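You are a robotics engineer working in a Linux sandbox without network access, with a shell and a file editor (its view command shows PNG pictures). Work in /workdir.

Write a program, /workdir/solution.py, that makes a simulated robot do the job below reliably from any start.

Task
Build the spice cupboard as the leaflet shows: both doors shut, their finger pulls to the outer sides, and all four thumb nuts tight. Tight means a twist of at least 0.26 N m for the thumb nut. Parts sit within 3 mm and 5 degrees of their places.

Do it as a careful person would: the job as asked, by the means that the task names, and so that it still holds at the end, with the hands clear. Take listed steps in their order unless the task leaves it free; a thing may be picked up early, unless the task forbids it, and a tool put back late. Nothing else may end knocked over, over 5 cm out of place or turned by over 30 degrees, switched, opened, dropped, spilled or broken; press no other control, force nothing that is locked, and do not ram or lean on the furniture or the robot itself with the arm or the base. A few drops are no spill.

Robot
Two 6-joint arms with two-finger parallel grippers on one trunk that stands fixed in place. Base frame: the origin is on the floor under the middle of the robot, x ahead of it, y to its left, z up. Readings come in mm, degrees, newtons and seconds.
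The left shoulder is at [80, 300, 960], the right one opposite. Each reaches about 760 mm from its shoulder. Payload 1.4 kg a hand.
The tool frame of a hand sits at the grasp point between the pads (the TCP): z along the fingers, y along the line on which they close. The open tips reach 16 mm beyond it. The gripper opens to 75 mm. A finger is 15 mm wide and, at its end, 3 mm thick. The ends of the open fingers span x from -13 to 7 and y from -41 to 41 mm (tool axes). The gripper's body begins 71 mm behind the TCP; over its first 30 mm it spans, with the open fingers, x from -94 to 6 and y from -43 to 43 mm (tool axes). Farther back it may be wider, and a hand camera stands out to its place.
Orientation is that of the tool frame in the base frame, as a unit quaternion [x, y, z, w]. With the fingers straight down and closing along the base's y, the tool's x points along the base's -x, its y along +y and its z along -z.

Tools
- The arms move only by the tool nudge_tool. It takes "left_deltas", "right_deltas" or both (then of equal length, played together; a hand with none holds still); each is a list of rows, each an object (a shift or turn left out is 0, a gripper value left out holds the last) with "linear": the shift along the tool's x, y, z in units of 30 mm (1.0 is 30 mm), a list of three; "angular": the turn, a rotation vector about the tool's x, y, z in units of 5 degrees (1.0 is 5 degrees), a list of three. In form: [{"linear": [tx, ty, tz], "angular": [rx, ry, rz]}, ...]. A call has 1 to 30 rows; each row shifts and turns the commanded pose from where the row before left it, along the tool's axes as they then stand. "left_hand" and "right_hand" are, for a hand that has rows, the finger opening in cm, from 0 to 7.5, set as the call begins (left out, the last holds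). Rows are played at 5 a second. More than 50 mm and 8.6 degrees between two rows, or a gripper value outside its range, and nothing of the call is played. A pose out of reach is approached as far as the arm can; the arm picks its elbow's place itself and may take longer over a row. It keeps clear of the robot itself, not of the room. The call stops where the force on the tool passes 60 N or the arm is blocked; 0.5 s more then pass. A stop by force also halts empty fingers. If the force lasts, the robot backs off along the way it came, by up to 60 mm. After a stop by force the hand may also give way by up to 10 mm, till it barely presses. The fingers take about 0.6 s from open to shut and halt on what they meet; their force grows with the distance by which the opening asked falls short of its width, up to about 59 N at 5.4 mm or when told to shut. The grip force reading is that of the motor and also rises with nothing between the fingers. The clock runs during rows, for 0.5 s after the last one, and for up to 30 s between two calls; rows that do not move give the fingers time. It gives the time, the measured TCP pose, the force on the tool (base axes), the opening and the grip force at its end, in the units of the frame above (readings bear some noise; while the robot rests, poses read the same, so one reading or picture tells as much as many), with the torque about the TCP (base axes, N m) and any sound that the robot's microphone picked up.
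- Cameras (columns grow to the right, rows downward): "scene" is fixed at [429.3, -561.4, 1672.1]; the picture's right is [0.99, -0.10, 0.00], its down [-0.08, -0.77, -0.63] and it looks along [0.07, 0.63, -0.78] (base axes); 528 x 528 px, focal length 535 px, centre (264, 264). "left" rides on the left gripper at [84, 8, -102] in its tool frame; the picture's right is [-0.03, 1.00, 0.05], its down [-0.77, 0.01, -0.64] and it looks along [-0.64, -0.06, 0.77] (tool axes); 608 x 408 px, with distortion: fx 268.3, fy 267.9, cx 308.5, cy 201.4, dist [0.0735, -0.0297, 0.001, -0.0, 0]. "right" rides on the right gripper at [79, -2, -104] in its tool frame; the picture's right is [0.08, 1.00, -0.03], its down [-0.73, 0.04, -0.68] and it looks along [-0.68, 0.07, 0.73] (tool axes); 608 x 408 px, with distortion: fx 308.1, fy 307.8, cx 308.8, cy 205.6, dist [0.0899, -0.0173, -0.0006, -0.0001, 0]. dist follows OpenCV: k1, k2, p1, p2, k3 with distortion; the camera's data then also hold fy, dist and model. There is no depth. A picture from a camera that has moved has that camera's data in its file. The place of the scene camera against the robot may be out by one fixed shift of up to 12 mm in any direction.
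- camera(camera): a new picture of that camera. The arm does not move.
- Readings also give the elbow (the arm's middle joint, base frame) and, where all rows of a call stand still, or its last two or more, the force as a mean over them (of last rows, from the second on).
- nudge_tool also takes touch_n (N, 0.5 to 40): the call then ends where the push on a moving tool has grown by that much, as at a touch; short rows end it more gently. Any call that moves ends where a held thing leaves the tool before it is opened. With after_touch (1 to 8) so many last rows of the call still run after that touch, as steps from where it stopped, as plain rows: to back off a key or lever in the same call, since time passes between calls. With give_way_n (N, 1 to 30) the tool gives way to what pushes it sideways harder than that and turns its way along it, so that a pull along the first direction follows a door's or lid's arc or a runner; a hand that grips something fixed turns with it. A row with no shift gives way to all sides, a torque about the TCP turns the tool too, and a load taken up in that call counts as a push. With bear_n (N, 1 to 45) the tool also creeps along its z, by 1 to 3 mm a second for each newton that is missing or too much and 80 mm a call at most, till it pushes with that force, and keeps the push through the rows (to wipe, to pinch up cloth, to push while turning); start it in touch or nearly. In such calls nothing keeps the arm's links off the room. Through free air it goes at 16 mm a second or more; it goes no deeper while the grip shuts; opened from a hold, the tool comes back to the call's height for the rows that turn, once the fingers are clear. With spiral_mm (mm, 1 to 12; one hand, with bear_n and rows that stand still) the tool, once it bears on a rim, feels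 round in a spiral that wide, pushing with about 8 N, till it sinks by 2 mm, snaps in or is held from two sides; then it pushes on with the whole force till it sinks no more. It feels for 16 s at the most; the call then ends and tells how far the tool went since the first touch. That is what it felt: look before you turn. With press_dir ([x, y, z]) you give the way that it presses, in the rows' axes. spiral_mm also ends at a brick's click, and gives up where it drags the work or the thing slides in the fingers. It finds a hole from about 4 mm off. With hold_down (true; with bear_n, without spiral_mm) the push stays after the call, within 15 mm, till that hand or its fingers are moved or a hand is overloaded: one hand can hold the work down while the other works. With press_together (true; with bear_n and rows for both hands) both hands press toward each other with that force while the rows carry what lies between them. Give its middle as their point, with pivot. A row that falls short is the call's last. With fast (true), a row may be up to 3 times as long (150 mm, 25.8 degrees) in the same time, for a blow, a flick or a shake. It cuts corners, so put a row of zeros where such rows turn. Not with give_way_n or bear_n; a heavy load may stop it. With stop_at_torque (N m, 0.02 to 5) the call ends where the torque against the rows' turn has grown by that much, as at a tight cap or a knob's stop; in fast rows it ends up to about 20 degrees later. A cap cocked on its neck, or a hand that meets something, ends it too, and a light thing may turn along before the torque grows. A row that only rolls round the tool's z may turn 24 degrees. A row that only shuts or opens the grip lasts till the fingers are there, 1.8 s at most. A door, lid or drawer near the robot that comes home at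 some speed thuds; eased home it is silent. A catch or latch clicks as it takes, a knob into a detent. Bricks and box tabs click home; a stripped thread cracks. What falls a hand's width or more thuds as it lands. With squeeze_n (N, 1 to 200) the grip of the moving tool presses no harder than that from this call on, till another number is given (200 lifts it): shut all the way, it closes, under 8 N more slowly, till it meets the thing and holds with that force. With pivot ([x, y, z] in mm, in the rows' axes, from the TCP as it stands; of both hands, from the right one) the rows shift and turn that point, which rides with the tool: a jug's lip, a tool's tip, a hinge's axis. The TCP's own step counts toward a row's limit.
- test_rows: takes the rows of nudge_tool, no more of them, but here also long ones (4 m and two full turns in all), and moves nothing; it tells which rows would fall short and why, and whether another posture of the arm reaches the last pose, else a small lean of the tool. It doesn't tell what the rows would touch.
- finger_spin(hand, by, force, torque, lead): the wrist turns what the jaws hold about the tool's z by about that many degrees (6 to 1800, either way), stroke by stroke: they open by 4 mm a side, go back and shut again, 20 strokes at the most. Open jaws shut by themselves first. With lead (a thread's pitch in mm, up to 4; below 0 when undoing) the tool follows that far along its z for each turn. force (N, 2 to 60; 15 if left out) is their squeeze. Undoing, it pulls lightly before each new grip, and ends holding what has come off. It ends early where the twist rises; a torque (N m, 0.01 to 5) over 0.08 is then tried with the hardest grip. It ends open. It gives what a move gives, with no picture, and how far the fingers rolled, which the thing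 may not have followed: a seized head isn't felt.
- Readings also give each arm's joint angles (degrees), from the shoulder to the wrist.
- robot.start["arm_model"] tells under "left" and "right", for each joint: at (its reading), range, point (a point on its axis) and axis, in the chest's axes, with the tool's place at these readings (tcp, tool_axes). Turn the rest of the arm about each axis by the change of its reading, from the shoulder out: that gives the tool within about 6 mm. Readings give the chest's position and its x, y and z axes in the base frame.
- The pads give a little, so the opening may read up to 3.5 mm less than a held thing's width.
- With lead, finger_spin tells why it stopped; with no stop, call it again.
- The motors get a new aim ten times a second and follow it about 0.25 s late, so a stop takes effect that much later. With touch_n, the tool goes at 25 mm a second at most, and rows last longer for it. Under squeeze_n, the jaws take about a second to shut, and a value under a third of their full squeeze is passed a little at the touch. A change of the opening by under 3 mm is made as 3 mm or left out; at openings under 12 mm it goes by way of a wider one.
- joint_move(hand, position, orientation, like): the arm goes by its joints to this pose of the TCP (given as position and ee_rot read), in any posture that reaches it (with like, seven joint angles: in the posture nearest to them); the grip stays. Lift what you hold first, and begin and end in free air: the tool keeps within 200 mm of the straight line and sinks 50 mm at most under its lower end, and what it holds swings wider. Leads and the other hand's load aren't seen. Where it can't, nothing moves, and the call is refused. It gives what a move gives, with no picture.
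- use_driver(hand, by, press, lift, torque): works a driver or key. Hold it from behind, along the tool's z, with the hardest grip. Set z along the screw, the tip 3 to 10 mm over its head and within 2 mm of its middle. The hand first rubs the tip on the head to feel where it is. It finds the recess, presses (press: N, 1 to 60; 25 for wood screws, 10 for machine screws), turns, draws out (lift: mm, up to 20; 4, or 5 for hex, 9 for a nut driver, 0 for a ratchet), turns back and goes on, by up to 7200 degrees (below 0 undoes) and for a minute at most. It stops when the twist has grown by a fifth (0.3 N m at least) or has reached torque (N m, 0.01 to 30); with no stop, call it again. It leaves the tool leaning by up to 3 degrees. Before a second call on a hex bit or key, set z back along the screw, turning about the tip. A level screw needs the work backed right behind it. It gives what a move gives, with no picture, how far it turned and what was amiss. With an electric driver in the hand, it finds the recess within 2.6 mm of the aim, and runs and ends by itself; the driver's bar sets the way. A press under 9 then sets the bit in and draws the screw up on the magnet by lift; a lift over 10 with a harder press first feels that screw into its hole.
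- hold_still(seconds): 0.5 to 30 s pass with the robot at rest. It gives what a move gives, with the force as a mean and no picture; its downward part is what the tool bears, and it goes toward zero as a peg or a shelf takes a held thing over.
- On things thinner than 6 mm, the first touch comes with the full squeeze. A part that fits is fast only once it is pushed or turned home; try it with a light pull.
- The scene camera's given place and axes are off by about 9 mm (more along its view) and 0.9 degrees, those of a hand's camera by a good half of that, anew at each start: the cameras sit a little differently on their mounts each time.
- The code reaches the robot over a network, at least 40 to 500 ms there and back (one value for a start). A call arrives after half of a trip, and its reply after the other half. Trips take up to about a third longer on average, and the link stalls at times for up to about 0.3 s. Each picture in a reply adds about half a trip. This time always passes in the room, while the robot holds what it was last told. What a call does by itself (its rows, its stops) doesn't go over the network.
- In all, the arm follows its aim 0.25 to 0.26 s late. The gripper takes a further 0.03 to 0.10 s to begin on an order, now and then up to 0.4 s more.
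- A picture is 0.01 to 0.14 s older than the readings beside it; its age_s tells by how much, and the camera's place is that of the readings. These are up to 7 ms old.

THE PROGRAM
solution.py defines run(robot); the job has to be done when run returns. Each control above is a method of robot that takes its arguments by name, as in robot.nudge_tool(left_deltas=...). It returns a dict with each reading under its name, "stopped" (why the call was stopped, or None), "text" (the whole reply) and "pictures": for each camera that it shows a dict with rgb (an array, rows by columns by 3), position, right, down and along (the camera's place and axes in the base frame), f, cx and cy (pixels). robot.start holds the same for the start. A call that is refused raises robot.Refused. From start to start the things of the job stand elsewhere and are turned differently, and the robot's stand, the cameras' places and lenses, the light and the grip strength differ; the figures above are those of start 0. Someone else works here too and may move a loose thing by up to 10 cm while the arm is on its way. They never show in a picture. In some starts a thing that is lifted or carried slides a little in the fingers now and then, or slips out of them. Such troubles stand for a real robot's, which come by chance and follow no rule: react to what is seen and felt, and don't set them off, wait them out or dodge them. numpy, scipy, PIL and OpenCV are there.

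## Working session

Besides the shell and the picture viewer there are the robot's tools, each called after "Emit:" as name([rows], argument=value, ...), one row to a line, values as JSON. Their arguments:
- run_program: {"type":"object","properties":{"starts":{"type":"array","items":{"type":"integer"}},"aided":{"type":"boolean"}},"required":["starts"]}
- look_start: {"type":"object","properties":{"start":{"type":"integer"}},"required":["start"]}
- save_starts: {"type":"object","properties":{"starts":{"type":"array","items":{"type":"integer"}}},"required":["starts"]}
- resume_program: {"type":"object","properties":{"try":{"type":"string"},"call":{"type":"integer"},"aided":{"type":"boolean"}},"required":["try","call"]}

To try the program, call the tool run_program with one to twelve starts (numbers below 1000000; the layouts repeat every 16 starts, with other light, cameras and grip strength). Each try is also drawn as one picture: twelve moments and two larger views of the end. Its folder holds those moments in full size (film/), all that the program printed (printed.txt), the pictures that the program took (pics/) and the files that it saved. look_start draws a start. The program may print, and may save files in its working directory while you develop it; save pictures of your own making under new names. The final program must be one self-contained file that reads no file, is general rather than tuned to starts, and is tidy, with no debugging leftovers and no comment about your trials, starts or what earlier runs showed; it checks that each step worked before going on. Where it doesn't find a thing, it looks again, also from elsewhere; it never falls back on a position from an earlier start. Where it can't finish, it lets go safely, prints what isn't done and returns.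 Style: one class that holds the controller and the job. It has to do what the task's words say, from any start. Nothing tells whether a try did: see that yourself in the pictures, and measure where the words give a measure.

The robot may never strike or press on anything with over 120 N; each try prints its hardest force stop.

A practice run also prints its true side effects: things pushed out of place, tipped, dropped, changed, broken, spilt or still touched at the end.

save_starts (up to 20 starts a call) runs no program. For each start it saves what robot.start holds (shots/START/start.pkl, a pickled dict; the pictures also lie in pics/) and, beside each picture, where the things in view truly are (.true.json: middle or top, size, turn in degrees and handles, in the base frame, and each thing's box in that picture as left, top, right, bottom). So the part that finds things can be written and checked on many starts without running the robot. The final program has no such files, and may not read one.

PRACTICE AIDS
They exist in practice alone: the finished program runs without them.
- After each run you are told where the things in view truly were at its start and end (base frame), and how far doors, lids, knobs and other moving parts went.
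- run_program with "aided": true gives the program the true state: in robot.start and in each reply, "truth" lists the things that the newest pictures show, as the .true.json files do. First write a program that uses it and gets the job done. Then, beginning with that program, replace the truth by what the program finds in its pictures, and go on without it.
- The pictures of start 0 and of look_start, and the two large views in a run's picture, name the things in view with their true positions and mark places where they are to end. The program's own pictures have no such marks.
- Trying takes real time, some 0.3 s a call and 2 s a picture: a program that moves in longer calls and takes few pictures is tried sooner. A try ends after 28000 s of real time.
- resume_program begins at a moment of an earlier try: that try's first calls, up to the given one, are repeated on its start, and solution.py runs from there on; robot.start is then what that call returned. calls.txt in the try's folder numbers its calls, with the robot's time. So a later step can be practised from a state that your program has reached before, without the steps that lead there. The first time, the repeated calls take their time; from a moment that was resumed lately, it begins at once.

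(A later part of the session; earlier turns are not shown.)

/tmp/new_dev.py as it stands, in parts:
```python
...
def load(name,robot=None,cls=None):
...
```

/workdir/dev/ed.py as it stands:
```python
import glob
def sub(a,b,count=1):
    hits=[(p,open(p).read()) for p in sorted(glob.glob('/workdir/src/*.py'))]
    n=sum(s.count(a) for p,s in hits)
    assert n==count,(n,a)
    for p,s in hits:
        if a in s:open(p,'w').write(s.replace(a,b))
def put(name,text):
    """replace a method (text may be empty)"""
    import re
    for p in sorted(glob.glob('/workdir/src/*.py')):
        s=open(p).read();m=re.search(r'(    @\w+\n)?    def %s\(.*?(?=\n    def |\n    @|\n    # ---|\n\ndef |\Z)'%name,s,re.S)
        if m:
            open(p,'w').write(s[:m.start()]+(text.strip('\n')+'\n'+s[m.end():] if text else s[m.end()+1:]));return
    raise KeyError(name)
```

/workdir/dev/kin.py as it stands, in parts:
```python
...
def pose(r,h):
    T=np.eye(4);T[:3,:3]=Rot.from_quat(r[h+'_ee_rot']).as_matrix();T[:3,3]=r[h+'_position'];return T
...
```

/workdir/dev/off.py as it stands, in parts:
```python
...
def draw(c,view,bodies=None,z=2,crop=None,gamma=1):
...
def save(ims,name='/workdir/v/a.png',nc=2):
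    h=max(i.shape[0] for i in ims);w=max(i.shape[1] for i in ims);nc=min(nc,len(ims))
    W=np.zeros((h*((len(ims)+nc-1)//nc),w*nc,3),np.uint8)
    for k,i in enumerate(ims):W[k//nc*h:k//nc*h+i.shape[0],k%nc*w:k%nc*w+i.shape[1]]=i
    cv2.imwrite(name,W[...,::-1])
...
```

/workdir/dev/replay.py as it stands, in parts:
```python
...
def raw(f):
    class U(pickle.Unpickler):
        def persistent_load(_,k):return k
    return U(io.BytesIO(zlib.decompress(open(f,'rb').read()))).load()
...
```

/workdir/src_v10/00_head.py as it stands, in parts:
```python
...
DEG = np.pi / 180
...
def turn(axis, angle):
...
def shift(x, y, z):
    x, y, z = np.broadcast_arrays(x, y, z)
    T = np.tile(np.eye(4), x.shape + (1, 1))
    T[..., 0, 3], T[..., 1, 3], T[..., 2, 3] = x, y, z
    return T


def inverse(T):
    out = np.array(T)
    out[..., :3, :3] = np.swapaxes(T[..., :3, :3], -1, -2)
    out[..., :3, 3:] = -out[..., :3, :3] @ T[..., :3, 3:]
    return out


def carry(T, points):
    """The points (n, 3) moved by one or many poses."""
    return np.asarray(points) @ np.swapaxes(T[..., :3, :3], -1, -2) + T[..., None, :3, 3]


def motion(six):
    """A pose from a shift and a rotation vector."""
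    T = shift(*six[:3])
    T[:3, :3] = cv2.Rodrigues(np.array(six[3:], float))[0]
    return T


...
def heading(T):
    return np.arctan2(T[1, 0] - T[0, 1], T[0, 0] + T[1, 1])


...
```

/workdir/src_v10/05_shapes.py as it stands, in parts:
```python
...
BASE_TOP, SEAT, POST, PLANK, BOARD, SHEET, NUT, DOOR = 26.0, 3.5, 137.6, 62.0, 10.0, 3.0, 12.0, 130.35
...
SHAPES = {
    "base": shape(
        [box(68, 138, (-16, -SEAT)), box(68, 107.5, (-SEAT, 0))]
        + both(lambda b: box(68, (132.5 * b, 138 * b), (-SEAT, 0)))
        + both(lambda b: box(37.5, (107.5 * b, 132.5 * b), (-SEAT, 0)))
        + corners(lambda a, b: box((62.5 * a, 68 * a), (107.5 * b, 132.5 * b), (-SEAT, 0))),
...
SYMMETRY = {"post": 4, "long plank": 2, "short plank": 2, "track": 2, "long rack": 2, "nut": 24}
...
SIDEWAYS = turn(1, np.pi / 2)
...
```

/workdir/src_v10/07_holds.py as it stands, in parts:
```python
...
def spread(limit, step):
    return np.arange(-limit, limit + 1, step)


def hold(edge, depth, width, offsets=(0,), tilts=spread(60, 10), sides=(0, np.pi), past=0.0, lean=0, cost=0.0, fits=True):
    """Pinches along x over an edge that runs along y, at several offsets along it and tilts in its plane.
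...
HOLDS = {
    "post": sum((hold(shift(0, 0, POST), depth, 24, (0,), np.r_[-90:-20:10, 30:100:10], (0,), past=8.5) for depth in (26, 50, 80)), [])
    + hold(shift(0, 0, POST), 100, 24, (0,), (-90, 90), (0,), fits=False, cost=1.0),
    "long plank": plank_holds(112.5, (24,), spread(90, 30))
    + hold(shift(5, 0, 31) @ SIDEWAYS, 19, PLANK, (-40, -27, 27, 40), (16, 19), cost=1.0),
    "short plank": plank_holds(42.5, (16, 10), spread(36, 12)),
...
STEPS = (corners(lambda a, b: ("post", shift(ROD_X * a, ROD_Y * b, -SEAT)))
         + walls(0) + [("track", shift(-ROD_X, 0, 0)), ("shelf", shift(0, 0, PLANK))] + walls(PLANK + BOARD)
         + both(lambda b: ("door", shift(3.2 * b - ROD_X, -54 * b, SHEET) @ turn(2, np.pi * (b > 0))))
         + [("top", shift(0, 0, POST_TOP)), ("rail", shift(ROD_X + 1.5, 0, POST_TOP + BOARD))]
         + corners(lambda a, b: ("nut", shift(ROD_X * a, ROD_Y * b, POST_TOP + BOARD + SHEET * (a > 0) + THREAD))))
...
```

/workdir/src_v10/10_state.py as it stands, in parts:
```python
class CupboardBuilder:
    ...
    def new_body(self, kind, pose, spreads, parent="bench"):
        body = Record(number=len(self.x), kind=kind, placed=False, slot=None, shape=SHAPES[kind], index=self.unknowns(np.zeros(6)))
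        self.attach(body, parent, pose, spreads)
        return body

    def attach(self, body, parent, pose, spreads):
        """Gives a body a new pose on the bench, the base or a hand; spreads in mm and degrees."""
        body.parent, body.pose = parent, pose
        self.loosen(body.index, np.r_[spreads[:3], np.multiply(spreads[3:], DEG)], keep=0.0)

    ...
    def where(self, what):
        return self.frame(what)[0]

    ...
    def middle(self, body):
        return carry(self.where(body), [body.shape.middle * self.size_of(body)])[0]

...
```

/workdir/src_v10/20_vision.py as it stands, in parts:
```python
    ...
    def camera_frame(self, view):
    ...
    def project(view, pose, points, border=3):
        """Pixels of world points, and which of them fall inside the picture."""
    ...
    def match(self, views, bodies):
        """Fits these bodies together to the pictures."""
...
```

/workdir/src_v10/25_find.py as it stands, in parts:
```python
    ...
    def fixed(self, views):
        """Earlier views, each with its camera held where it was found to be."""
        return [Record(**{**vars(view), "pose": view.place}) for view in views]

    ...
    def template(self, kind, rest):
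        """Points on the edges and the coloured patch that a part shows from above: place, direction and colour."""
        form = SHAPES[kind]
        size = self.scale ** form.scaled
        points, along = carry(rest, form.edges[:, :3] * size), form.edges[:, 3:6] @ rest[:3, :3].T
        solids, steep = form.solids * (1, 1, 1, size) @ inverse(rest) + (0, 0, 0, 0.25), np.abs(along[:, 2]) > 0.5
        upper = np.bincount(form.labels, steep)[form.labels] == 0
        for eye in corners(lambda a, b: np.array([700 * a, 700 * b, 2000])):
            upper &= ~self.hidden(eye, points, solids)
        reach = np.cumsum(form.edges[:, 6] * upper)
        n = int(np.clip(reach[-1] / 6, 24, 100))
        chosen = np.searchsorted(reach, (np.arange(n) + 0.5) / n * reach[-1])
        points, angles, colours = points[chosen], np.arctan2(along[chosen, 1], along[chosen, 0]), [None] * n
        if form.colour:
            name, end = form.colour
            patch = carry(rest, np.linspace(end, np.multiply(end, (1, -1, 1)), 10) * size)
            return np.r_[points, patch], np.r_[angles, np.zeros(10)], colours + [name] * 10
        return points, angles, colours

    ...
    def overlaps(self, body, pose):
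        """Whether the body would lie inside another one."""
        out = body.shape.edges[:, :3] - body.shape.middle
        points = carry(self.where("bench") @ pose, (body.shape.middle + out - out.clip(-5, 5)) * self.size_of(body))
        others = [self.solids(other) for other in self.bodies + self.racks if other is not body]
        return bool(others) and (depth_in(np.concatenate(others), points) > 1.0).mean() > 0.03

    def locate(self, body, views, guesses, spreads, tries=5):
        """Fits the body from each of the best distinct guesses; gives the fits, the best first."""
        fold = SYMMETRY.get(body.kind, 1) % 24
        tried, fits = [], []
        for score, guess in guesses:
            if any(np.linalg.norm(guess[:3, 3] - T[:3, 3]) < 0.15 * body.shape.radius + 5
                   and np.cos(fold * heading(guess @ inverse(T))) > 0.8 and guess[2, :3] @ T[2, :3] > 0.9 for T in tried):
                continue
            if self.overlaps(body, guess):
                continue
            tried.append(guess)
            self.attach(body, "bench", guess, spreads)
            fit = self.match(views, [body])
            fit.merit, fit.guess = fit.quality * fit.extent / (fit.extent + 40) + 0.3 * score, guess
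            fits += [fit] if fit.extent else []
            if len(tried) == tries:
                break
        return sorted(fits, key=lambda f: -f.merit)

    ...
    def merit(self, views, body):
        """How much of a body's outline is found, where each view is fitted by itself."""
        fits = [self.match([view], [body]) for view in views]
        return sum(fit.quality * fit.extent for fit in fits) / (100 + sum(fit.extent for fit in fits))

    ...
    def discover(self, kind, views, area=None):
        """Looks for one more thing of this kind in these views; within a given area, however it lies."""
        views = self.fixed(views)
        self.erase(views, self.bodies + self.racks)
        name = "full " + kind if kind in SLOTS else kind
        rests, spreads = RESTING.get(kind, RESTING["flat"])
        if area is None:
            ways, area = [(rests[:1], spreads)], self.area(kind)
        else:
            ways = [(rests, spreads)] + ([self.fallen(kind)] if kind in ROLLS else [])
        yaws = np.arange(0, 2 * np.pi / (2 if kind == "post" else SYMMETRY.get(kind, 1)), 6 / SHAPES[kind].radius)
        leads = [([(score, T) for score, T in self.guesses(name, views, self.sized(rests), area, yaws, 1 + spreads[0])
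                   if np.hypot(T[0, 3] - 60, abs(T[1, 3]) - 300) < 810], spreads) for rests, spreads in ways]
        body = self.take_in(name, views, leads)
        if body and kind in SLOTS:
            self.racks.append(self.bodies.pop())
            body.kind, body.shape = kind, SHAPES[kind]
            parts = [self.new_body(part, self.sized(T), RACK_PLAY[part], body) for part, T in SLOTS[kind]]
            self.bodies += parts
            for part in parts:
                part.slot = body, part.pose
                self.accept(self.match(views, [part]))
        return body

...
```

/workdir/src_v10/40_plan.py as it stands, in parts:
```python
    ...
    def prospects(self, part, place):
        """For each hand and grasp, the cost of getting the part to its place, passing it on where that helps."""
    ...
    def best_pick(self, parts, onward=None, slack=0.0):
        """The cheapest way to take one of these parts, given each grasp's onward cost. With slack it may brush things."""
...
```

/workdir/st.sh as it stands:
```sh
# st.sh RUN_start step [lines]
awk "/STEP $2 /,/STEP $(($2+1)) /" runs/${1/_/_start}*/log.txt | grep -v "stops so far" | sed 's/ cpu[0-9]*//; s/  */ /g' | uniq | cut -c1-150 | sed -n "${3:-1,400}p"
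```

```bash
cd /workdir && python sv.py 026_145 883 1160 1162 1166 026_155 779 1145 && grep -n "RESTING\|\"post rack\"\|^ROLLS\|^PROPS\|^FOUND" -A2 src/05_shapes.py src/07_holds.py | cut -c1-190 | head -50; sed -n '/def survey/,/def look_around/p' src/25_find.py
```

```text
src/05_shapes.py:139:    "post rack": shape([box(60, 117.5, (0, RACK_TOP))]),
src/05_shapes.py-140-}
src/05_shapes.py-141-# What the slots of each rack are cut for, and how it stands there.
--
src/05_shapes.py:146:    "post rack": [("post", shift(32.3, y, RACK_FLOOR)) for y in (-87, -29, 29, 87)],
src/05_shapes.py-147-}
src/05_shapes.py-148-# How many turns about the upright leave a thing the same.
--
src/05_shapes.py:214:FOUND = 0.58
src/05_shapes.py-215-AJAR = 6.0
src/05_shapes.py-216-WHOLE_BENCH = box((-300, 340), 620, 0)
--
src/05_shapes.py:219:RESTING = {"flat": ([np.eye(4)], (2, 4, 0.7, 0.3, 0.3, 1.5)), "top": (shift(0, 0, (18, 6)), (5, 5, 6, 3, 3, 3)),
src/05_shapes.py-220-           "nut": (shift(0, 0, (RACK_TOP, 0)), (1.5, 1.5, 0.7, 0.3, 0.3, 0)),
src/05_shapes.py-221-           **{kind: ([shift(0, 0, SHAPES[kind].bounds[1, 0]) @ SIDEWAYS], (1.5, 3, 3, 2, 0.5, 0.5))
--
src/05_shapes.py:224:ROLLS = {"track": (0, 90, -90, 180), "rail": (0, 90), "post": (90, 83, 76, 68, -83, -76, -68),
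src/05_shapes.py-225-         "door": (90, 83, 76, 68, 30, 15, -15, -30, -68, -76, -83), **dict.fromkeys(("shelf", "top"), (0, 8, 16, -8, -16)),
src/05_shapes.py-226-         **dict.fromkeys(("long plank", "short plank"), (90, 77, 62, 45, 25, -25, -45, -62, -77))}
src/05_shapes.py:227:PROPS = [(0, 11), (0, RACK_TOP), (18, 16), (-18, 16)] + [(rise, 0) for rise in range(-42, 43, 14)]
src/05_shapes.py-228-SURVEY_SPOTS = {"left": [(0, 0), (0, 0), (0, 60), (-150, 60), (-130, 330), (-50, 450), (110, 430), (110, 270)],
src/05_shapes.py-229-                "right": [(0, 0), (0, 0), (0, -60), (-150, -30), (-110, -300), (60, -370), (60, -250)]}
--
src/05_shapes.py:231:LIES = {"track": 1, "rail": 1, "plank rack": 1, "long rack": 1, "top": -1, "nut": -1, "post rack": -1}
src/05_shapes.py-232-RACK_PLAY = {"post": (0.7, 0.7, 0.4, 0.5, 0.5, 2), "door": (0.7, 3, 0.4, 0.2, 2, 1),
src/05_shapes.py-233-             "short plank": (0.7, 4, 0.4, 0.2, 0.7, 0.7), "long plank": (0.7, 4, 0.4, 0.2, 0.7, 0.7)}
    def survey(self):
        """Finds everything, and measures the arms' errors against the base."""
        self.unseen = [block(box((200, 1500), 1500, (0, 945)), np.eye(4)), block(box((680, 1500), 1500, (0, 1000)), np.eye(4))]
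        for hand in SIDE:
            self.look(hand)
            self.park(hand)
        first = self.find_base()
        for hand in (first, OTHER[first]):
            for x, y in SURVEY_SPOTS[hand]:
                self.look_over(hand, carry(self.where(self.base), [(x, y, 0)])[0])
            self.park(hand)
        self.look("scene")
        self.unseen = [block(box(700, (-1500, -570), (-30, 110)), self.where(self.base))]
        self.recalibrate()
        missing = [kind for kind in (*SLOTS, "shelf") if not self.discover(kind, self.views)]
        self.recalibrate()
        self.find_leaflet()
        missing = [kind for kind in missing + ["top", "rail", "track"] if not self.discover(kind, self.views)]
        for _ in range(4):
            self.discover("nut", self.views)
        for kind in missing:
            self.search_for(kind)
        self.memory = 8
        footprints = [tips[:, :2] for body in self.bodies + self.racks if body.kind not in LEAFLETS for _, tips in self.blocks(body)]
        self.bench_edges = ConvexHull(np.concatenate(footprints)).equations

    def look_around(self, spot):
```

View /workdir/v/a.png

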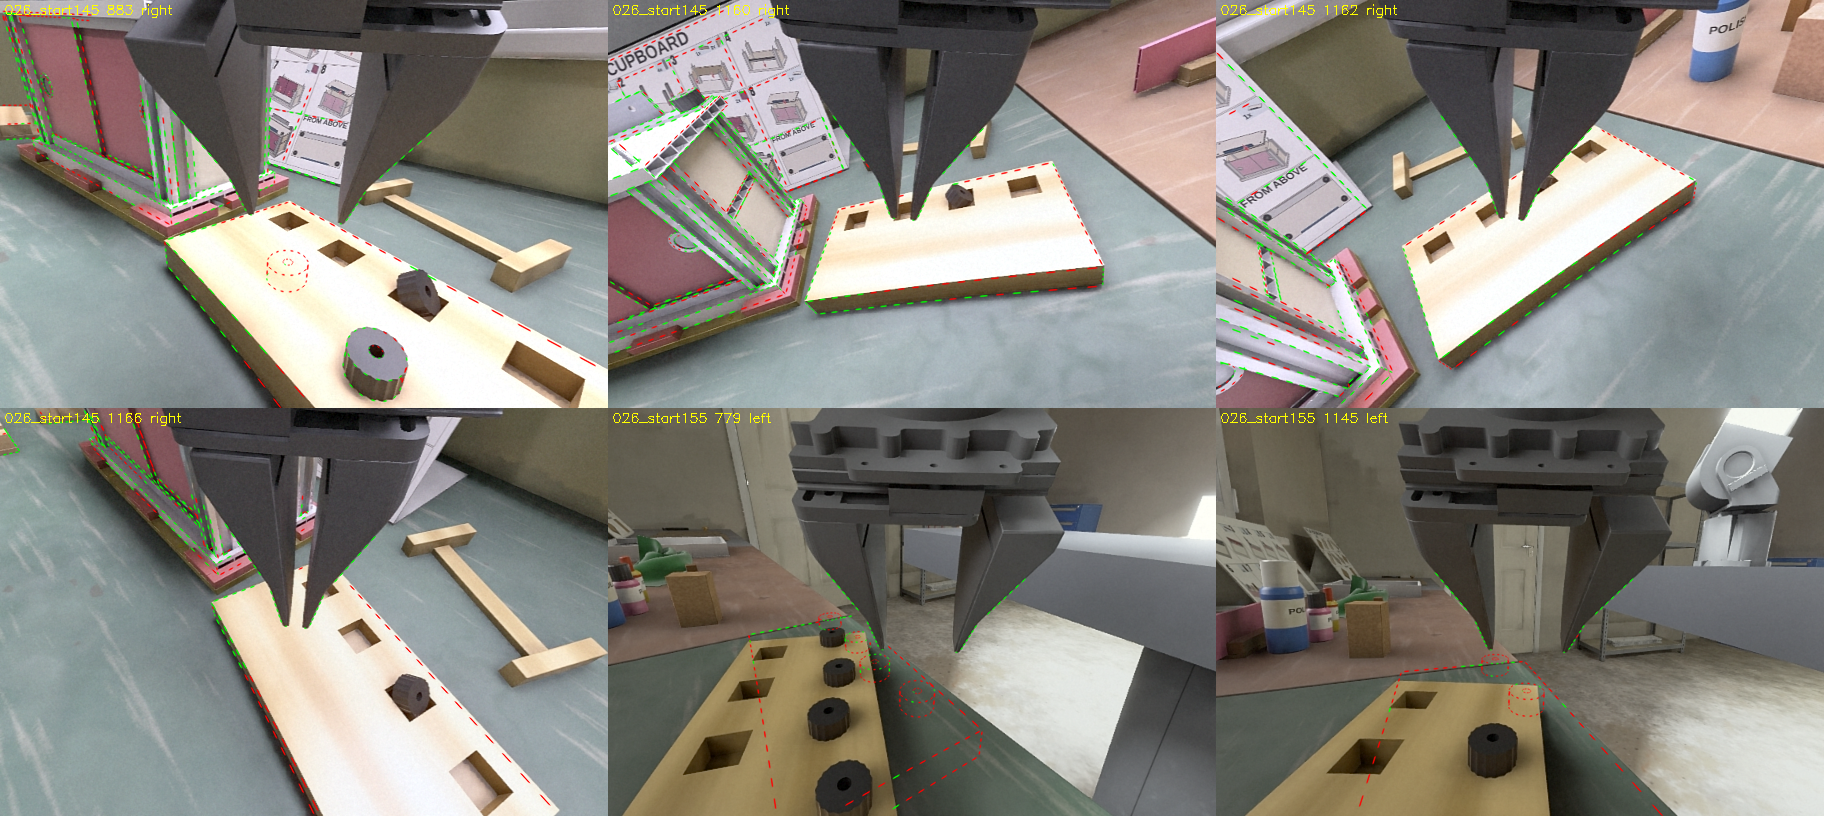

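```bash
cd /workdir && grep -n '"nut"' src/05_shapes.py src/07_holds.py | cut -c1-200; grep -n "^SYMMETRY\|^RACK_TOP\|^RACK_FLOOR\|RACK_TOP =\|^CELL" src/*.py; sed -n 1,84p src/07_holds.py; sed -n '/^def shape/,/^def /p' src/05_shapes.py; python - <<'E'
import sys;sys.path.insert(0,'dev')
from replay import *
for n in (883,1160,1166):
    d=raw(f'runs/026_start145/s{n:04d}.pkl');print([{k:t[k] for k in t if k in('centre','yaw','tilt','size')} for t in d['truth'] if 'nut' in t['name']])
c=load('runs/026_start145/s1160.pkl');print(c.bench,c.scale,SHAPES['nut'].bounds,SHAPES['nut'].middle,SHAPES['nut'].radius)
E
```

```text
src/05_shapes.py:135:    "nut": shape(cylinders=[(0, 0, 0, NUT, 12.5)], rings=[((0, 0, NUT), 3), ((0, 0, 0), 12.5)],
src/05_shapes.py:149:SYMMETRY = {"post": 4, "long plank": 2, "short plank": 2, "track": 2, "long rack": 2, "nut": 24}
src/05_shapes.py:220:           "nut": (shift(0, 0, (RACK_TOP, 0)), (1.5, 1.5, 0.7, 0.3, 0.3, 0)),
src/05_shapes.py:231:LIES = {"track": 1, "rail": 1, "plank rack": 1, "long rack": 1, "top": -1, "nut": -1, "post rack": -1}
src/07_holds.py:51:    "nut": hold(shift(0, 0, NUT), 9.5, 25, tilts=spread(80, 10), sides=(0,))
src/07_holds.py:73:    "nut": fitting(ROD_TOP, [(0, 0, 0)]),
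src/07_holds.py:85:         + corners(lambda a, b: ("nut", shift(ROD_X * a, ROD_Y * b, POST_TOP + BOARD + SHEET * (a > 0) + THREAD))))
src/05_shapes.py:111:RACK_FLOOR, RACK_TOP = 6.0, 22.0
src/05_shapes.py:149:SYMMETRY = {"post": 4, "long plank": 2, "short plank": 2, "track": 2, "long rack": 2, "nut": 24}
src/05_shapes.py:213:CELL = 2.5


# ---------------------------------------------------------------- how parts are held and where they go

def spread(limit, step):
    return np.arange(-limit, limit + 1, step)


def hold(edge, depth, width, offsets=(0,), tilts=spread(60, 10), sides=(0, np.pi), past=0.0, lean=0, cost=0.0, fits=True):
    """Pinches along x over an edge that runs along y, at several offsets along it and tilts in its plane.

    Where the part lies loose, the fingers may lean across the edge; it turns as they shut.
    """
    pinch = np.array([[0, 1, 0, 0], [1, 0, 0, 0], [0, 0, -1, 8.5 - past], [0, 0, 0, 1.0]])
    return [dict(foot=edge @ shift(0, offset, -depth), depth=depth, width=width, lean=lean, fits=fits,
                 rest=shift(0, 0, 7.5 * (np.cos(tilt) + abs(np.sin(tilt)))) @ turn(2, side) @ turn(0, tilt) @ pinch,
                 cost=cost + (offset / 80) ** 2 + 0.5 * tilt ** 2)
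            for side in sides for offset in offsets for tilt in np.multiply(tilts, DEG)]


def plank_holds(half, depths, offsets):
    over = [hold(shift(0, 0, PLANK), depth, 10, offsets, sides=(0,), cost=k) for k, depth in enumerate(depths)]
    return (sum(over, []) + hold(shift(0, half, 31) @ turn(0, -np.pi / 2), 20, 10, (0,), FEW_TILTS, fits=False, cost=half / 60)
            + hold(shift(5, 0, 31) @ SIDEWAYS, 8.5, PLANK, offsets[2:-2], spread(45, 15), cost=0.7))


def board_holds(back, half):
    edges = both(lambda b: shift(0, half * b, 5) @ turn(2, b * np.pi / 2)) + [shift(back, y, 5) for y in (-60, 0, 60)]
    return sum((hold(edge @ SIDEWAYS, 28, BOARD, tilts=FEW_TILTS, lean=36, fits=False, cost=1.0) for edge in edges), [])


FEW_TILTS = spread(60, 20)
HOLDS = {
    "post": sum((hold(shift(0, 0, POST), depth, 24, (0,), np.r_[-90:-20:10, 30:100:10], (0,), past=8.5) for depth in (26, 50, 80)), [])
    + hold(shift(0, 0, POST), 100, 24, (0,), (-90, 90), (0,), fits=False, cost=1.0),
    "long plank": plank_holds(112.5, (24,), spread(90, 30))
    + hold(shift(5, 0, 31) @ SIDEWAYS, 19, PLANK, (-40, -27, 27, 40), (16, 19), cost=1.0),
    "short plank": plank_holds(42.5, (16, 10), spread(36, 12)),
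    "track": hold(shift(0, 0, 12), 9.5, 16.6, spread(90, 30), sides=(0,), lean=12)
    + hold(shift(0, 0, 12), 9.5, 16.6, spread(90, 45), spread(20, 10), (0,), lean=24, fits=False, cost=0.5)
    + hold(shift(8.3, 0, 6) @ SIDEWAYS, 13, 12, (-60, 60), spread(30, 15), (0,), lean=18, fits=False, cost=3.0)
    + hold(turn(1, np.pi), 9.5, 16.6, (-60, 60), spread(30, 15), (0,), lean=18, fits=False, cost=3.0),
    "shelf": hold(shift(-35, 0, 26), 13, 5, spread(81, 27), lean=18) + board_holds(55, 125),
    "door": hold(shift(0, 0, DOOR), 22, 4, spread(45, 15), lean=54)
    + sum(both(lambda b: hold(shift(0, 58.75 * b, 65) @ turn(0, -b * np.pi / 2), 22, 4, (-35, 35), FEW_TILTS, lean=54, fits=False)), [])
    + hold(turn(0, np.pi), 22, 4, spread(35, 35), spread(30, 30), lean=54, fits=False, cost=3.0),
    "top": hold(shift(-64, 0, 26), 13, 5, spread(66, 22), lean=42) + board_holds(68, 138),
    "rail": hold(shift(12, 0, 28), 21, SHEET, spread(66, 22), lean=48)
    + hold(shift(12, 0, 28), 15, SHEET, spread(66, 33), FEW_TILTS, lean=48, cost=1.0)
    + hold(shift(-13.5, 0, 1.5) @ inverse(SIDEWAYS), 18, SHEET, spread(90, 45), FEW_TILTS, fits=False, cost=0.5),
    "nut": hold(shift(0, 0, NUT), 9.5, 25, tilts=spread(80, 10), sides=(0,))
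    + hold(shift(12.5, 0, NUT / 2) @ SIDEWAYS, 10, NUT, tilts=spread(30, 30), fits=False, cost=1.0),
}
POST_TOP = POST - SEAT
# A nut starts this far over its seat and sinks 1 mm a turn. The twist to be read (N m) allows for the joints' friction.
THREAD, TIGHT, TIGHT_ENOUGH = 6.0, 0.55, 0.46


def fitting(entry, points, slide=0.0, lean=0, lean_cost=10.0):
    """The height at which a part engages, the points that do, how far it may slide home and how far lean."""
    return Record(entry=entry, points=np.array(points, float), slide=slide, lean=lean, lean_cost=lean_cost)


FITS = {
    "post": fitting(ROD_TOP, [(0, 0, 0)], 70),
    "long plank": fitting(POST_TOP, both(lambda b: (0, 112 * b, 0)), POST_TOP, 6, 25),
    "short plank": fitting(POST_TOP, both(lambda b: (0, 42 * b, 0)), POST_TOP, 6, 25),
    "track": fitting(POST_TOP, both(lambda b: (0, 112 * b, 0)), 15, 30, 6),
    "shelf": fitting(POST_TOP, both(lambda b: (0, 120 * b, 0)), 0, 12, 25),
    "door": fitting(12, both(lambda b: (0, 58 * b, 0))),
    "top": fitting(ROD_TOP, corners(lambda a, b: (ROD_X * a, ROD_Y * b, 0)), 20, 6, 35),
    "rail": fitting(ROD_TOP, both(lambda b: (-1.5, ROD_Y * b, 0)), 10, 24, 16),
    "nut": fitting(ROD_TOP, [(0, 0, 0)]),
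}


def walls(z):
    return [("long plank", shift(ROD_X, 0, z))] + both(lambda b: ("short plank", shift(0, -ROD_Y * b, z) @ turn(2, np.pi / 2)))


STEPS = (corners(lambda a, b: ("post", shift(ROD_X * a, ROD_Y * b, -SEAT)))
         + walls(0) + [("track", shift(-ROD_X, 0, 0)), ("shelf", shift(0, 0, PLANK))] + walls(PLANK + BOARD)
         + both(lambda b: ("door", shift(3.2 * b - ROD_X, -54 * b, SHEET) @ turn(2, np.pi * (b > 0))))
         + [("top", shift(0, 0, POST_TOP)), ("rail", shift(ROD_X + 1.5, 0, POST_TOP + BOARD))]
def shape(boxes=(), cylinders=(), rings=(), lines=(), bulk=None, colour=None, scaled=1.0):
    edges = list(creases(boxes)) + [ring(*r) for r in rings] + [line(*ends) for ends in lines]
    solids = [box_planes(b) for b in boxes]
    for x, y, low, high, r in cylinders:
        edges += [line((x, y, low), (x, y, high), side * r) for side in (1, -1)] + [ring((x, y, high), r)]
        for angle in np.arange(4 if r > 6 else 1) * np.pi / 4:
            slab = box(0.92 * r, (0.38 if r > 6 else 0.92) * r, (low, high))
            solids.append(box_planes(slab) @ inverse(shift(x, y, 0) @ turn(2, angle)))
    return model(edges, solids, bulk or boxes, scaled, colour=colour)


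def both(make):
[]
[]
[]
726.7334216898655 1.0502263795208273 [[-12. -12.   0.]
 [ 12.  12.  12.]] [0. 0. 6.] 18.0
```

```bash
cd /workdir && sh st.sh 026_155 16 1,42; sh st.sh 026_155 18 1,22;  sh st.sh 026_155 19 1,16; sh st.sh 026_152 14 1,60 | grep -av "locate"; sh st.sh 026_159 3 | tail -32
```

```text
[775 1936s] STEP 16 nut
[775 1936s] PLAN nut left 0.9862221272980417 511 0.0
[779 1956s] look left nut 1.00/173 0.37/240X 0.12/123X
[779 1956s] TROUBLE the nut is not seen where it should be
[782 1964s] look right 0.99/188 0.73/2942
[784 1966s] look right 0.97/188 0.78/3296
[786 1968s] look right 0.87/188 0.68/4309
[786 1968s] locate nut 1.01/0.70 [ 354. -237. 23.]
[786 1968s] locate nut 1.00/0.66 [ 366. -164. 23.]
[788 1971s] WIDER 0.58 0.59
[788 1971s] look right 1.00/188 0.58/1298
[790 1974s] WIDER 0.40 0.38
[790 1974s] look right 1.00/188 0.40/442X
[792 1976s] WIDER 0.59 0.59
[792 1976s] look right 0.96/188 0.59/1497
[792 1976s] CONFIRM nut 0.58
[792 1976s] PLAN nut left 1.1273868531202533 218 0.0
[794 1982s] WIDER 0.45 0.44
[794 1982s] look left nut 1.00/173 0.45/341X 0.21/130X
[794 1982s] TROUBLE the nut is not seen where it should be
[797 1994s] look right 0.81/188 0.70/3678
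[799 1996s] look right 0.86/188 0.74/3909
[801 1998s] look right 0.81/188 0.71/3053
[801 1998s] locate nut 1.03/0.67 [ 387. -112. 23.]
[801 1998s] locate nut 1.03/0.65 [ 367. -164. 23.]
[803 2001s] look right 0.94/188 0.76/3158
[805 2004s] look right 0.97/188 0.76/3663
[807 2007s] look right 0.94/188 0.74/4977
[807 2007s] CONFIRM nut 0.66
[807 2007s] PLAN nut left 0.74699393816811 535 0.0
[809 2013s] look left nut 1.00/173 0.51/220 0.97/128
[811 2021s] settle [ 2.5 13.6 37.7] [-2.1 -0.7 -4.7] -> 0.20
[812 2021s] look left nut 1.00/173 0.52/213 0.97/147
[813 2025s] settle [ 2.4 10.2 29.8] -> 1.26
[814 2025s] look left nut 1.00/173 0.66/145 0.95/165
[816 2032s] settle [-0.1 0.5 -1.8] [ 0.6 -0.4 1.6] -> 0.79
[817 2033s] gripped 26.2 26.574950579994557 [ 0.8 0. 0.75 -0. -0. -0. ]
[818 2035s] WAY left 1.3354402083908316e-13 0.0 0.0 2.5609234839581263
[820 2040s] look left 0.86/1973
[822 2046s] look right nut 0.99/187 0.79/1447 0.93/59
[822 2046s] watch [1.08 0.6 0.52] [0.37 0.45 0.18] moved [ 1.87 -0.54 -1.12]
[825 2056s] settle [ 2.3 -2.4 22.9] [-0.8 1.9 -4. ] [0.3 0.3 3.5] -> 0.26
[1142 2812s] STEP 18 nut
[1142 2812s] PLAN nut left 1.33745920944247 533 0.0
[1145 2822s] look left nut 1.00/173 0.21/87X 0.30/120X
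[1145 2822s] TROUBLE the nut is not seen where it should be
[1148 2831s] look right 1.00/188 0.81/2563
[1150 2833s] WIDER 0.56 0.52
[1150 2833s] look right 0.79/188 0.56/300
[1152 2835s] look right 0.66/188 0.67/2095
[1152 2835s] locate nut 1.00/0.65 [ 367. -165. 23.]
[1152 2835s] locate nut 0.43/0.20 [ 454. -110. -0.]
[1154 2838s] look right 0.90/188 0.77/4136
[1156 2841s] look right 1.00/188 0.73/3987
[1158 2846s] look right 0.88/188 0.75/3905
[1158 2846s] CONFIRM nut 0.66
[1158 2846s] PLAN nut left 0.9234591513261481 534 0.0
[1161 2855s] look left nut 1.00/173 0.23/72X 0.82/124
[1163 2863s] settle [ 6.7 20.7 30.8] [-0.6 -1.7 0.1] -> 0.67
[1164 2863s] look left nut 0.99/173 0.26/78X 0.93/142
[1165 2867s] settle [ 3.9 15.5 27. ] -> 1.29
[1166 2867s] look left nut 1.00/173 0.20/84X 0.89/161
[1169 2877s] settle [-0.9 -1.5 1.2] [ 0.5 0.8 -1.6] [ 0.6 -1.4 1.5] -> 1.56
[1170 2878s] gripped 26.2 26.574950579994557 [-1.37 0. -0.97 -0. -0. 0. ]
[1266 3156s] STEP 19 nut
[1266 3156s] PLAN nut right 0.9335653860908104 28 0.0
[1268 3159s] look right nut 1.00/202 0.00/0X 0.29/128X
[1268 3159s] TROUBLE the nut is not seen where it should be
[1271 3164s] look right 1.00/188 0.20/36X
[1273 3166s] look right 1.00/188 0.68/416
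[1275 3168s] look right 0.96/188 0.00/0X
[1275 3168s] locate nut 0.40/0.23 [ 417. -187. 23.]
[1275 3168s] locate nut 0.34/0.18 [ 457. -121. 0.]
[1277 3170s] look right 0.91/188 0.60/99
[1279 3172s] look right 0.94/188 0.83/3708
[1281 3174s] look right 0.99/188 0.83/2963
[1281 3174s] locate nut 0.41/0.22 [ 432. -145. 23.]
[1281 3174s] locate nut 0.38/0.19 [ 417. -200. 23.]
[1283 3178s] look right 0.96/188 0.00/0X
[1285 3180s] look right 0.91/188 0.74/2476
[567 1277s] STEP 14 top
[567 1277s] PLAN top right 5.105326773426374 249 -18.0
[569 1284s] look right top 0.83/252 0.00/0X 0.99/1128
[572 1295s] settle [-38.5 4.1 10.8] [1.5 0.3 3.2] [ 1.8 -0.8 3.3] -> 2.65
[573 1295s] look right top 0.72/252 0.00/0X 1.00/1412
[576 1305s] settle [-29.3 4. 12.7] [ 4.4 -4.2 12.4] [ 4.1 -4. 11.5] -> 8.47
[577 1305s] look right top 0.74/252 0.00/0X 0.40/1234X
[579 1310s] LEFT right tip 0 slant 20 gap 13.2 (13.2) end 25/60 room 1 lag 15
[579 1310s] TROUBLE the top has moved away
[582 1316s] look right 0.80/238 0.00/0X
[584 1317s] look right 0.99/238 0.00/0X
[586 1319s] look right 1.00/238 0.00/0X
[588 1332s] look right 0.92/238 0.91/1745
[590 1334s] look right 1.00/238 1.00/1069
[592 1336s] look right 0.96/238 0.75/3628
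[592 1336s] CONFIRM top 0.86
[592 1336s] PLAN top right 5.1854272430771005 249 -18.0
[594 1342s] look right top 0.88/252 0.00/0X 0.96/1141
[597 1353s] settle [-36.4 5.6 15.3] [ 1.9 -1.2 3.4] [ 0.9 -0.3 2.9] -> 2.08
[598 1353s] look right top 0.49/252 0.00/0X 0.98/1382
[601 1364s] settle [-28.2 4.9 12.5] [ 3.5 -4. 11.9] [ 4.1 -3.2 11.4] -> 8.41
[602 1364s] look right top 0.52/252 0.00/0X * 0.66/1220
[605 1375s] settle [-9.7 3.9 10.4] [5.1 3.1 9.6] [4.5 1.1 9.5] -> 6.46
[607 1379s] gripped 0.0 9.40607259977578 [-0.01 -0. -0.74 0. 0. 0. ]
[609 1383s] LEFT right tip 0 slant 20 gap 11.7 (11.7) end 25/60 room 5 lag 14
[609 1383s] TROUBLE the top did not come between the fingers
[611 1386s] look right 0.95/238 0.00/0X
[613 1388s] look right 0.97/238 0.00/0X
[615 1389s] look right 0.65/238 0.00/0X
[617 1400s] look right 0.88/238 0.95/1329
[619 1404s] look right 0.91/238 0.77/2223
[621 1406s] look right 1.00/238 0.99/1217
[621 1406s] CONFIRM top 0.91
[621 1406s] PLAN top right 4.689708261959119 249 -18.0
[624 1414s] look right top 0.85/253 0.00/0X 1.00/1117
[625 1418s] settle [-38.6 4. 10. ] -> 1.44
[626 1418s] look right top 0.70/253 0.00/0X 1.00/1320
[628 1426s] settle [-29.5 2.5 8.6] [0.4 1.4 1.1] -> 0.58
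[629 1426s] look right top 0.80/253 0.00/0X * 0.98/1357
[632 1435s] settle [-8.7 3.5 2.7] [1. 0.4 2.7] [ 1.2 -1.1 2.3] -> 2.10
[634 1440s] gripped 9.2 9.40607259977578 [ 1.13 -0. -0.45 0. 0. -0. ]
[635 1442s] WAY right inf 0.0 0.0 0.21736949432815184
[638 1454s] look left top 0.95/202 0.78/1461 * 0.95/2312
[638 1454s] watch [6.48 2.66 2.65] [0.22 0.31 0.11] moved [-14.06 -2.43 -13.63]
[638 1454s] PASS 151 0.21736949432815184 34.88803936760311
[638 1454s] WAY right inf 0.0 0.0 0.21736949432815184
[641 1458s] look left top 1.00/202 0.80/1713 0.95/2371
[641 1458s] watch [0.65 0.58 0.41] [0.16 0.27 0.11] moved [-0.06 -0.03 0.05]
[641 1458s] PASS 151 0.21736949432815184 0.2298875461276391
[643 1460s] look left top 1.00/208 0.79/2253 1.00/1730
[166 387s] settle -> 1.14
[167 387s] look right 0.84/2166
[169 394s] look left post 0.80/246 0.75/3337 0.74/848
[169 394s] watch [0.29 0.34 0.17] [0.24 0.18 0.1 ] moved [-0.08 -0.29 0.17]
[171 396s] look left post 0.71/246 0.80/5252 0.67/1199
[171 396s] watch [ 2.23 15.59 2.5 ] [0.4 0.22 0.11] moved [-0.86 -0.11 0.63]
[173 402s] look left post 0.99/246 0.82/2056 0.87/2078
[173 402s] watch [ 2.13 15.61 2.5 ] [0.27 0.26 0.1 ] moved [ 0.67 0.49 -0.58]
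[175 409s] settle [-0.7 0.2 1.7] [0.3 0.2 2.5] -> 0.24
[175 409s] REPORT hover post [ 0.23 0.03 178.05 0.05 -0.14 0.07] F [0.0, 0.9, -0.8] open 24.5
[177 413s] look left post 0.99/246 0.81/1945 0.88/1814
[177 413s] REPORT ENTRY 0 8.3 post [ 0.53 -1. 166.23 0.17 -0.15 -0.39] F [0.0, 0.5, -1.5] open 24.5
 ! 178 None ['right hand out of reach, approached as far as the arm can: row 22 (row 22: the arm would meet the other arm; short by 5.0 mm and 1.0 deg
[178 419s] ASTRAY 1.1903336879088382
[178 419s] HEIGHT 52.46998054234372 0.0
[178 419s] NOTE feel 52
 ! 179 None ['right hand out of reach, approached as far as the arm can: row 1 (row 1: the arm would meet the other arm; short by 30.0 mm and 1.0 degr
[179 420s] HEIGHT 52.54976643398408 0.0
[179 420s] NOTE feel 53
 ! 180 None ['right hand out of reach, approached as far as the arm can: row 1 (row 1: the arm would meet the other arm; short by 33.0 mm and 1.0 degr
[180 420s] HEIGHT 52.55221227264923 0.0
[180 420s] NOTE feel 53
 ! 181 None ['right hand out of reach, approached as far as the arm can: row 1 (row 1: the arm would meet the other arm; short by 32.0 mm and 1.0 degr
[181 421s] REPORT down post [ 0.81 1.19 52.55 0.19 -0.2 -0.43] F [-0.5, 0.2, -0.3] open 24.5
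[184 426s] LEFT right tip 0 slant -40 gap 11.1 (11.1) end 25/60 room 13 lag 4
[185 426s] look left post 0.96/246 0.82/1897 0.89/940
[186 426s] look right post 0.78/193 0.75/3426 0.87/632
[186 426s] REPORT SEAT True 0.15 post [-0.36 -0.18 0.88 -0.06 -0.15 0.44] F [-0.6, 2.5, -2.0] open 5.5
[186 426s] MISFIT post 0.4386820944800053
[186 426s] TRUTH post (array([0.04, 0.19, 0.74]), -83.0, 0)
[186 426s] CHECKPOINT done
[186 426s] STEP 4 long plank
```

```bash
cd /workdir && cat > e1.py <<'E'
import sys;sys.path.insert(0,'dev')
from ed import *
sub('''"rail": (0, 90), "post": (90, 83, 76, 68, -83, -76, -68),
''','''"rail": (0, 90), "post": (90, 83, 76, 68, -83, -76, -68), "nut": (90, 70, 50, 30),
''')
sub('''upper = np.bincount(form.labels, steep)[form.labels] == 0''','''upper = ~steep if kind == "nut" else np.bincount(form.labels, steep)[form.labels] == 0''')
sub('''2 * np.pi / (2 if kind == "post" else SYMMETRY.get(kind, 1))''','''2 * np.pi / min(2, SYMMETRY.get(kind, 1) % 24 or 1)''')
sub('''                   and np.cos(fold * heading(guess @ inverse(T))) > 0.8 and guess[2, :3] @ T[2, :3] > 0.9 for T in tried):''','''                   and np.cos(fold * heading(guess @ inverse(T))) > 0.8
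                   and (guess[2, :3] @ T[2, :3] if fold else guess[:3, 2] @ T[:3, 2]) > 0.9 for T in tried):''')
sub('''    + hold(shift(12.5, 0, NUT / 2) @ SIDEWAYS, 10, NUT, tilts=spread(30, 30), fits=False, cost=1.0),
''','''    + hold(shift(12.5, 0, NUT / 2) @ SIDEWAYS, 10, NUT, tilts=spread(30, 30), fits=False, cost=1.0)
    + hold(shift(12.5, 0, NUT / 2) @ SIDEWAYS, 8, NUT, tilts=(0,), lean=12, fits=False, cost=2.5),
''')
E
python e1.py; cat > t73.py <<'E'
"""t73.py RUN kind x,y id,id,id ... : replay discover"""
import sys;sys.path.insert(0,'dev')
from hooks import *
run=sys.argv[1].replace('_','_start');kind=sys.argv[2];spot=np.array(eval(sys.argv[3]),float);ims=[]
for ids in sys.argv[4:]:
    cs=[load(f'runs/{run}/s{n:04d}.pkl') for n in eval(ids)];c=cs[2];V=[k.views[-1] for k in cs];t=time.process_time();c.holds={}
    b=c.discover(kind,V[:3],spot+np.array([[-210],[210]]))
    print(ids,'%.1fs'%(time.process_time()-t),b and (c.middle(b),c.where(b)[:3,2],c.merit(c.fixed(V[3:]),b)))
    if b and not ims:
        on=c.prospects(b,STEPS[19][1])
        for slack in (0,2,4,7):p=c.best_pick([b],on,slack);print('  ',slack,p.hand,p.cost,p.k%len(HOLDS[kind]),p.lean/DEG,'%.1fs'%(time.process_time()-t))
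    if b:ims+=[draw(c,v,[b],z=1) for v in c.fixed(V[:3])]
if ims:save(ims[:6],nc=3)
E
python t73.py 026_145 nut 450,-300 1160,1162,1164,1166,1168,1170,1172,1174,1176 1166,1168,1170,1160,1162,1164 1172,1174,1176,1160,1166; sed -n '/def drive/,$p' src/30_motion.py; grep -ac "meet the other arm" runs/02[56]*/log.txt | tr '\n' ' '
```

```text
[1164 2682s cpu2] locate nut 0.46/0.24 [ 624. -237.    0.]
[1164 2682s cpu2] locate nut 0.44/0.23 [ 439. -389.   23.]
[1164 2682s cpu3] locate nut 0.72/0.49 [ 417. -140.    9.]
[1164 2682s cpu3] locate nut 0.70/0.39 [ 624. -251.   14.]
[1164 2682s cpu3] locate nut 0.65/0.33 [ 634. -251.   10.]
1160,1162,1164,1166,1168,1170,1172,1174,1176 1.7s None
[1170 2690s cpu4] locate nut 0.47/0.35 [ 445. -398.   23.]
[1170 2690s cpu4] locate nut 0.46/0.30 [ 465. -342.   23.]
[1170 2690s cpu5] locate nut 0.87/0.66 [ 466. -337.   25.]
[1170 2690s cpu5] locate nut 0.66/0.34 [ 480. -150.   19.]
[1170 2690s cpu5] locate nut 0.61/0.32 [ 428. -161.   36.]
1166,1168,1170,1160,1162,1164 1.8s (array([ 466.09, -341.93,  755.42]), array([-0.03, -0.75,  0.66]), np.float64(0.3374801530387356))
   0 right 1.120041431060653 12 0.0 8.4s
   2 right 0.8000414310606532 12 0.0 8.4s
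   4 right 0.5340953708823174 11 0.0 8.5s
   7 right 0.4270939913503684 6 0.0 8.6s
[1176 2697s cpu13] locate nut 0.56/0.32 [ 463. -343.   23.]
[1176 2697s cpu13] locate nut 0.46/0.30 [ 478. -282.   24.]
[1176 2697s cpu13] locate nut 0.73/0.45 [ 338. -371.   23.]
[1176 2697s cpu13] locate nut 0.72/0.52 [ 463. -339.   27.]
[1176 2697s cpu13] locate nut 0.69/0.40 [ 458. -347.   31.]
1172,1174,1176,1160,1166 1.7s None
    def drive(self, hand, path, stride=40.0, opening=None, rest=0, tremble=0.0, shake=False, **options):
        """Follows true joint angles. A tremble on the way and a fading shake at the end undo the joints' friction."""
        arm = self.arms[hand]
        poses, last = [arm.command], backward(hand, arm.command)
        aims = self.as_read(hand, np.maximum(np.reshape(path, (-1, 6)), JOINT_LOW - JOINT_SPARE))
        aims += tremble * np.outer((-1) ** np.arange(len(aims), 0, -1), SHAKE[0])
        for aim in np.clip(aims, JOINT_LOW - JOINT_SPARE * (1, 1, 1.4, 0.9, 1, 0.7), JOINT_HIGH + 0.7 * JOINT_SPARE):
            for n in itertools.count(1):
                T = np.r_[poses[-1:], forward(hand, np.linspace(last, aim, n + 1)[1:])]
                steps = inverse(T[:-1]) @ T[1:]
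                turned = Rotation.from_matrix(steps[:, :3, :3]).magnitude().max()
                if np.linalg.norm(steps[:, :3, 3], axis=1).max() < stride and turned < 8.3 * DEG or n > 200:
                    break
            poses += list(T[1:])
            last = aim
        poses += list(forward(hand, last + SHAKE)) if shake else poses[-1:] * rest
        if opening is not None:
            options[hand + "_hand"] = float(np.clip(opening, 0, 75)) / 10
        for first in range(0, len(poses) - 1, 30):
            part = poses[first:first + 31]
            steps = [six_of(inverse(a) @ b) for a, b in zip(part, part[1:])]
            rows = [{"linear": (s[:3] / 30).tolist(), "angular": (s[3:] / (5 * DEG)).tolist()} for s in steps]
            self.read(self.robot.nudge_tool(**{hand + "_deltas": rows}, **options), hand if shake else None)
            arm.command = part[-1]
            self.check_loads()
            if self.reply["stopped"] or any("out of reach" in key for key in self.reply):
                self.anchor(hand)
                return False
        return True

    def check_loads(self):
        for hand, arm in self.arms.items():
            if arm.load and arm.opening < 0.7:
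                part, arm.load = arm.load, None
                self.anchor(hand)
                self.leave_on(part, "bench")
                self.miss(part, "has slipped out of the fingers")

    def anchor(self, hand, share=1.0):
        """Counts the next move from where the arm has got to."""
        arm = self.arms[hand]
        arm.command = arm.command @ motion(share * six_of(inverse(arm.command) @ forward(hand, arm.q)))

    def travel(self, hand, goal, opening=None, insist=True):
        """Takes an arm to these joint angles, around whatever is in the way; if need be, the other arm leaves."""
        widest = max(self.arms[hand].opening, opening or 0)
        for _ in range(3):
            self.anchor(hand)
            way = self.route(hand, goal, widest)
            if way is not None and (self.drive(hand, way, opening=opening) or effort(self.joints(hand), goal) < 20):
                self.anchor(hand)
                return True
            if not insist:
                return False
            self.park(OTHER[hand], False)
        raise RuntimeError(f"there is no way for the {hand} arm")

    def glide(self, hand, tools, stride=12.0, **options):
        """Moves the tool in straight lines through these poses."""
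        path, T = [], self.where(hand)
        for goal in tools:
            six = six_of(inverse(T) @ goal)
            n = 1 + int(max(np.linalg.norm(six[:3]) / (0.8 * stride), np.linalg.norm(six[3:]) / (6 * DEG)))
            path += [T @ motion(six * (k + 1) / n) for k in range(n)]
            T = goal
        return self.drive(hand, [self.within_reach(hand, T) for T in path], max(stride, 12.0), **options)

    def grip(self, hand, opening, rest=1, **options):
        self.drive(hand, [], opening=opening, rest=rest, **options)

    def settle(self, hand, goal, what=None, points=((0, 0, 10),), within=0.6, tries=5):
        """Corrects the arm till these points of the tool, or of what it holds, are at the goal."""
        for left in range(tries, -1, -1):
            T = self.where(what or hand)
            miss = np.linalg.norm((carry(goal, points) - carry(T, points)) * (1, 1, 0.6), axis=1).max()
            if miss < within or not left:
                return miss
            self.glide(hand, [goal @ inverse(T) @ self.where(hand)], shake=True)
            self.anchor(hand, 1.0 if miss > 5 else 0.6)

runs/025_start117/log.txt:0 runs/025_start126/log.txt:0 runs/025_start130/log.txt:0 runs/025_start133/log.txt:0 runs/025_start134/log.txt:0 runs/025_start138/log.txt:0 runs/025_start140/log.txt:0 runs/025_start144/log.txt:0 runs/025_start147/log.txt:0 runs/026_start141/log.txt:0 runs/026_start142/log.txt:0 runs/026_start145/log.txt:0 runs/026_start146/log.txt:0 runs/026_start148/log.txt:0 runs/026_start151/log.txt:0 runs/026_start152/log.txt:0 runs/026_start153/log.txt:0 runs/026_start155/log.txt:0 runs/026_start159/log.txt:4 
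```

```bash
cd /workdir && cat > t76.py <<'E'
import sys;sys.path.insert(0,'dev')
from hooks import *
cs=[load(f'runs/026_start145/s{n:04d}.pkl') for n in (1160,1162,1164,1166,1168,1170,1172,1174,1176)];c=cs[-1];V=c.fixed([k.views[-1] for k in cs])
b=c.new_body('nut',np.eye(4),np.zeros(6));c.bodies.append(b);R=[]
for tilt,yaw in itertools.product((45,60,75,90),range(-150,-30,20)):
    c.attach(b,'bench',shift(466,-341,24.5)@turn(2,yaw*DEG)@turn(1,tilt*DEG)@shift(0,0,-6.3),(2,2,2,6,6,6));f=c.match(V,[b]);R.append((f.quality,f.extent,tilt,yaw,b.pose@motion(f.x[b.index])))
R.sort(key=lambda r:-r[0])
for r in R[:6]:print(r[:4],r[4][:3,2],carry(r[4],[(0,0,6.3)]))
c.attach(b,'bench',R[0][4],(1,1,1,2,2,2));print([(round(f.quality,2),round(f.extent)) for f in (c.match([v],[b]) for v in V)],c.overlaps(b,b.pose))
ims=[]
for v in V:
    p,ok=c.project(v,c.camera_frame(v)[0],c.middle(b)[None])
    if ok[0]:ims.append(draw(c,v,[b],z=5,crop=(int(607-p[0,0]),int(407-p[0,1]),60),gamma=.7))
save(ims,nc=5)
c.holds={};on=c.prospects(b,STEPS[19][1])
for slack in (0,2,4,7):p=c.best_pick([b],on,slack);print('  ',slack,p.hand,p.cost,p.k%len(HOLDS['nut']),p.lean/DEG)
E
python t76.py
```

```text
(np.float64(0.6685544897502118), np.float64(660.6900619140667), 60, -110) [-0.02 -0.77  0.64] [[ 466.99 -341.58   25.9 ]]
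(np.float64(0.6635335132730028), np.float64(680.3574503697748), 45, -90) [ 0.01 -0.75  0.66] [[ 466.93 -341.61   26.16]]
(np.float64(0.6581698062478925), np.float64(655.2865135397042), 60, -90) [ 0.   -0.77  0.64] [[ 466.96 -341.49   26.18]]
(np.float64(0.6549424350955334), np.float64(662.4511123318939), 45, -110) [-0.   -0.74  0.67] [[ 466.9  -341.64   26.1 ]]
(np.float64(0.6340517995582443), np.float64(711.0961741840122), 45, -70) [ 0.03 -0.72  0.69] [[ 466.79 -341.79   25.8 ]]
(np.float64(0.6198651373800349), np.float64(629.6130672954207), 75, -90) [-0.   -0.79  0.62] [[ 466.82 -341.43   26.16]]
[(np.float64(0.77), 76), (0.0, 0), (0.0, 0), (np.float64(0.86), 119), (np.float64(0.89), 138), (np.float64(0.69), 115), (np.float64(0.81), 83), (np.float64(0.88), 95), (np.float64(0.61), 37)] True
   0 right 8.158856412961638 23 -12.0
   2 right 1.3735102512948176 13 0.0
   4 right 1.0535102512948176 13 0.0
   7 right 0.598277786298232 12 0.0
```

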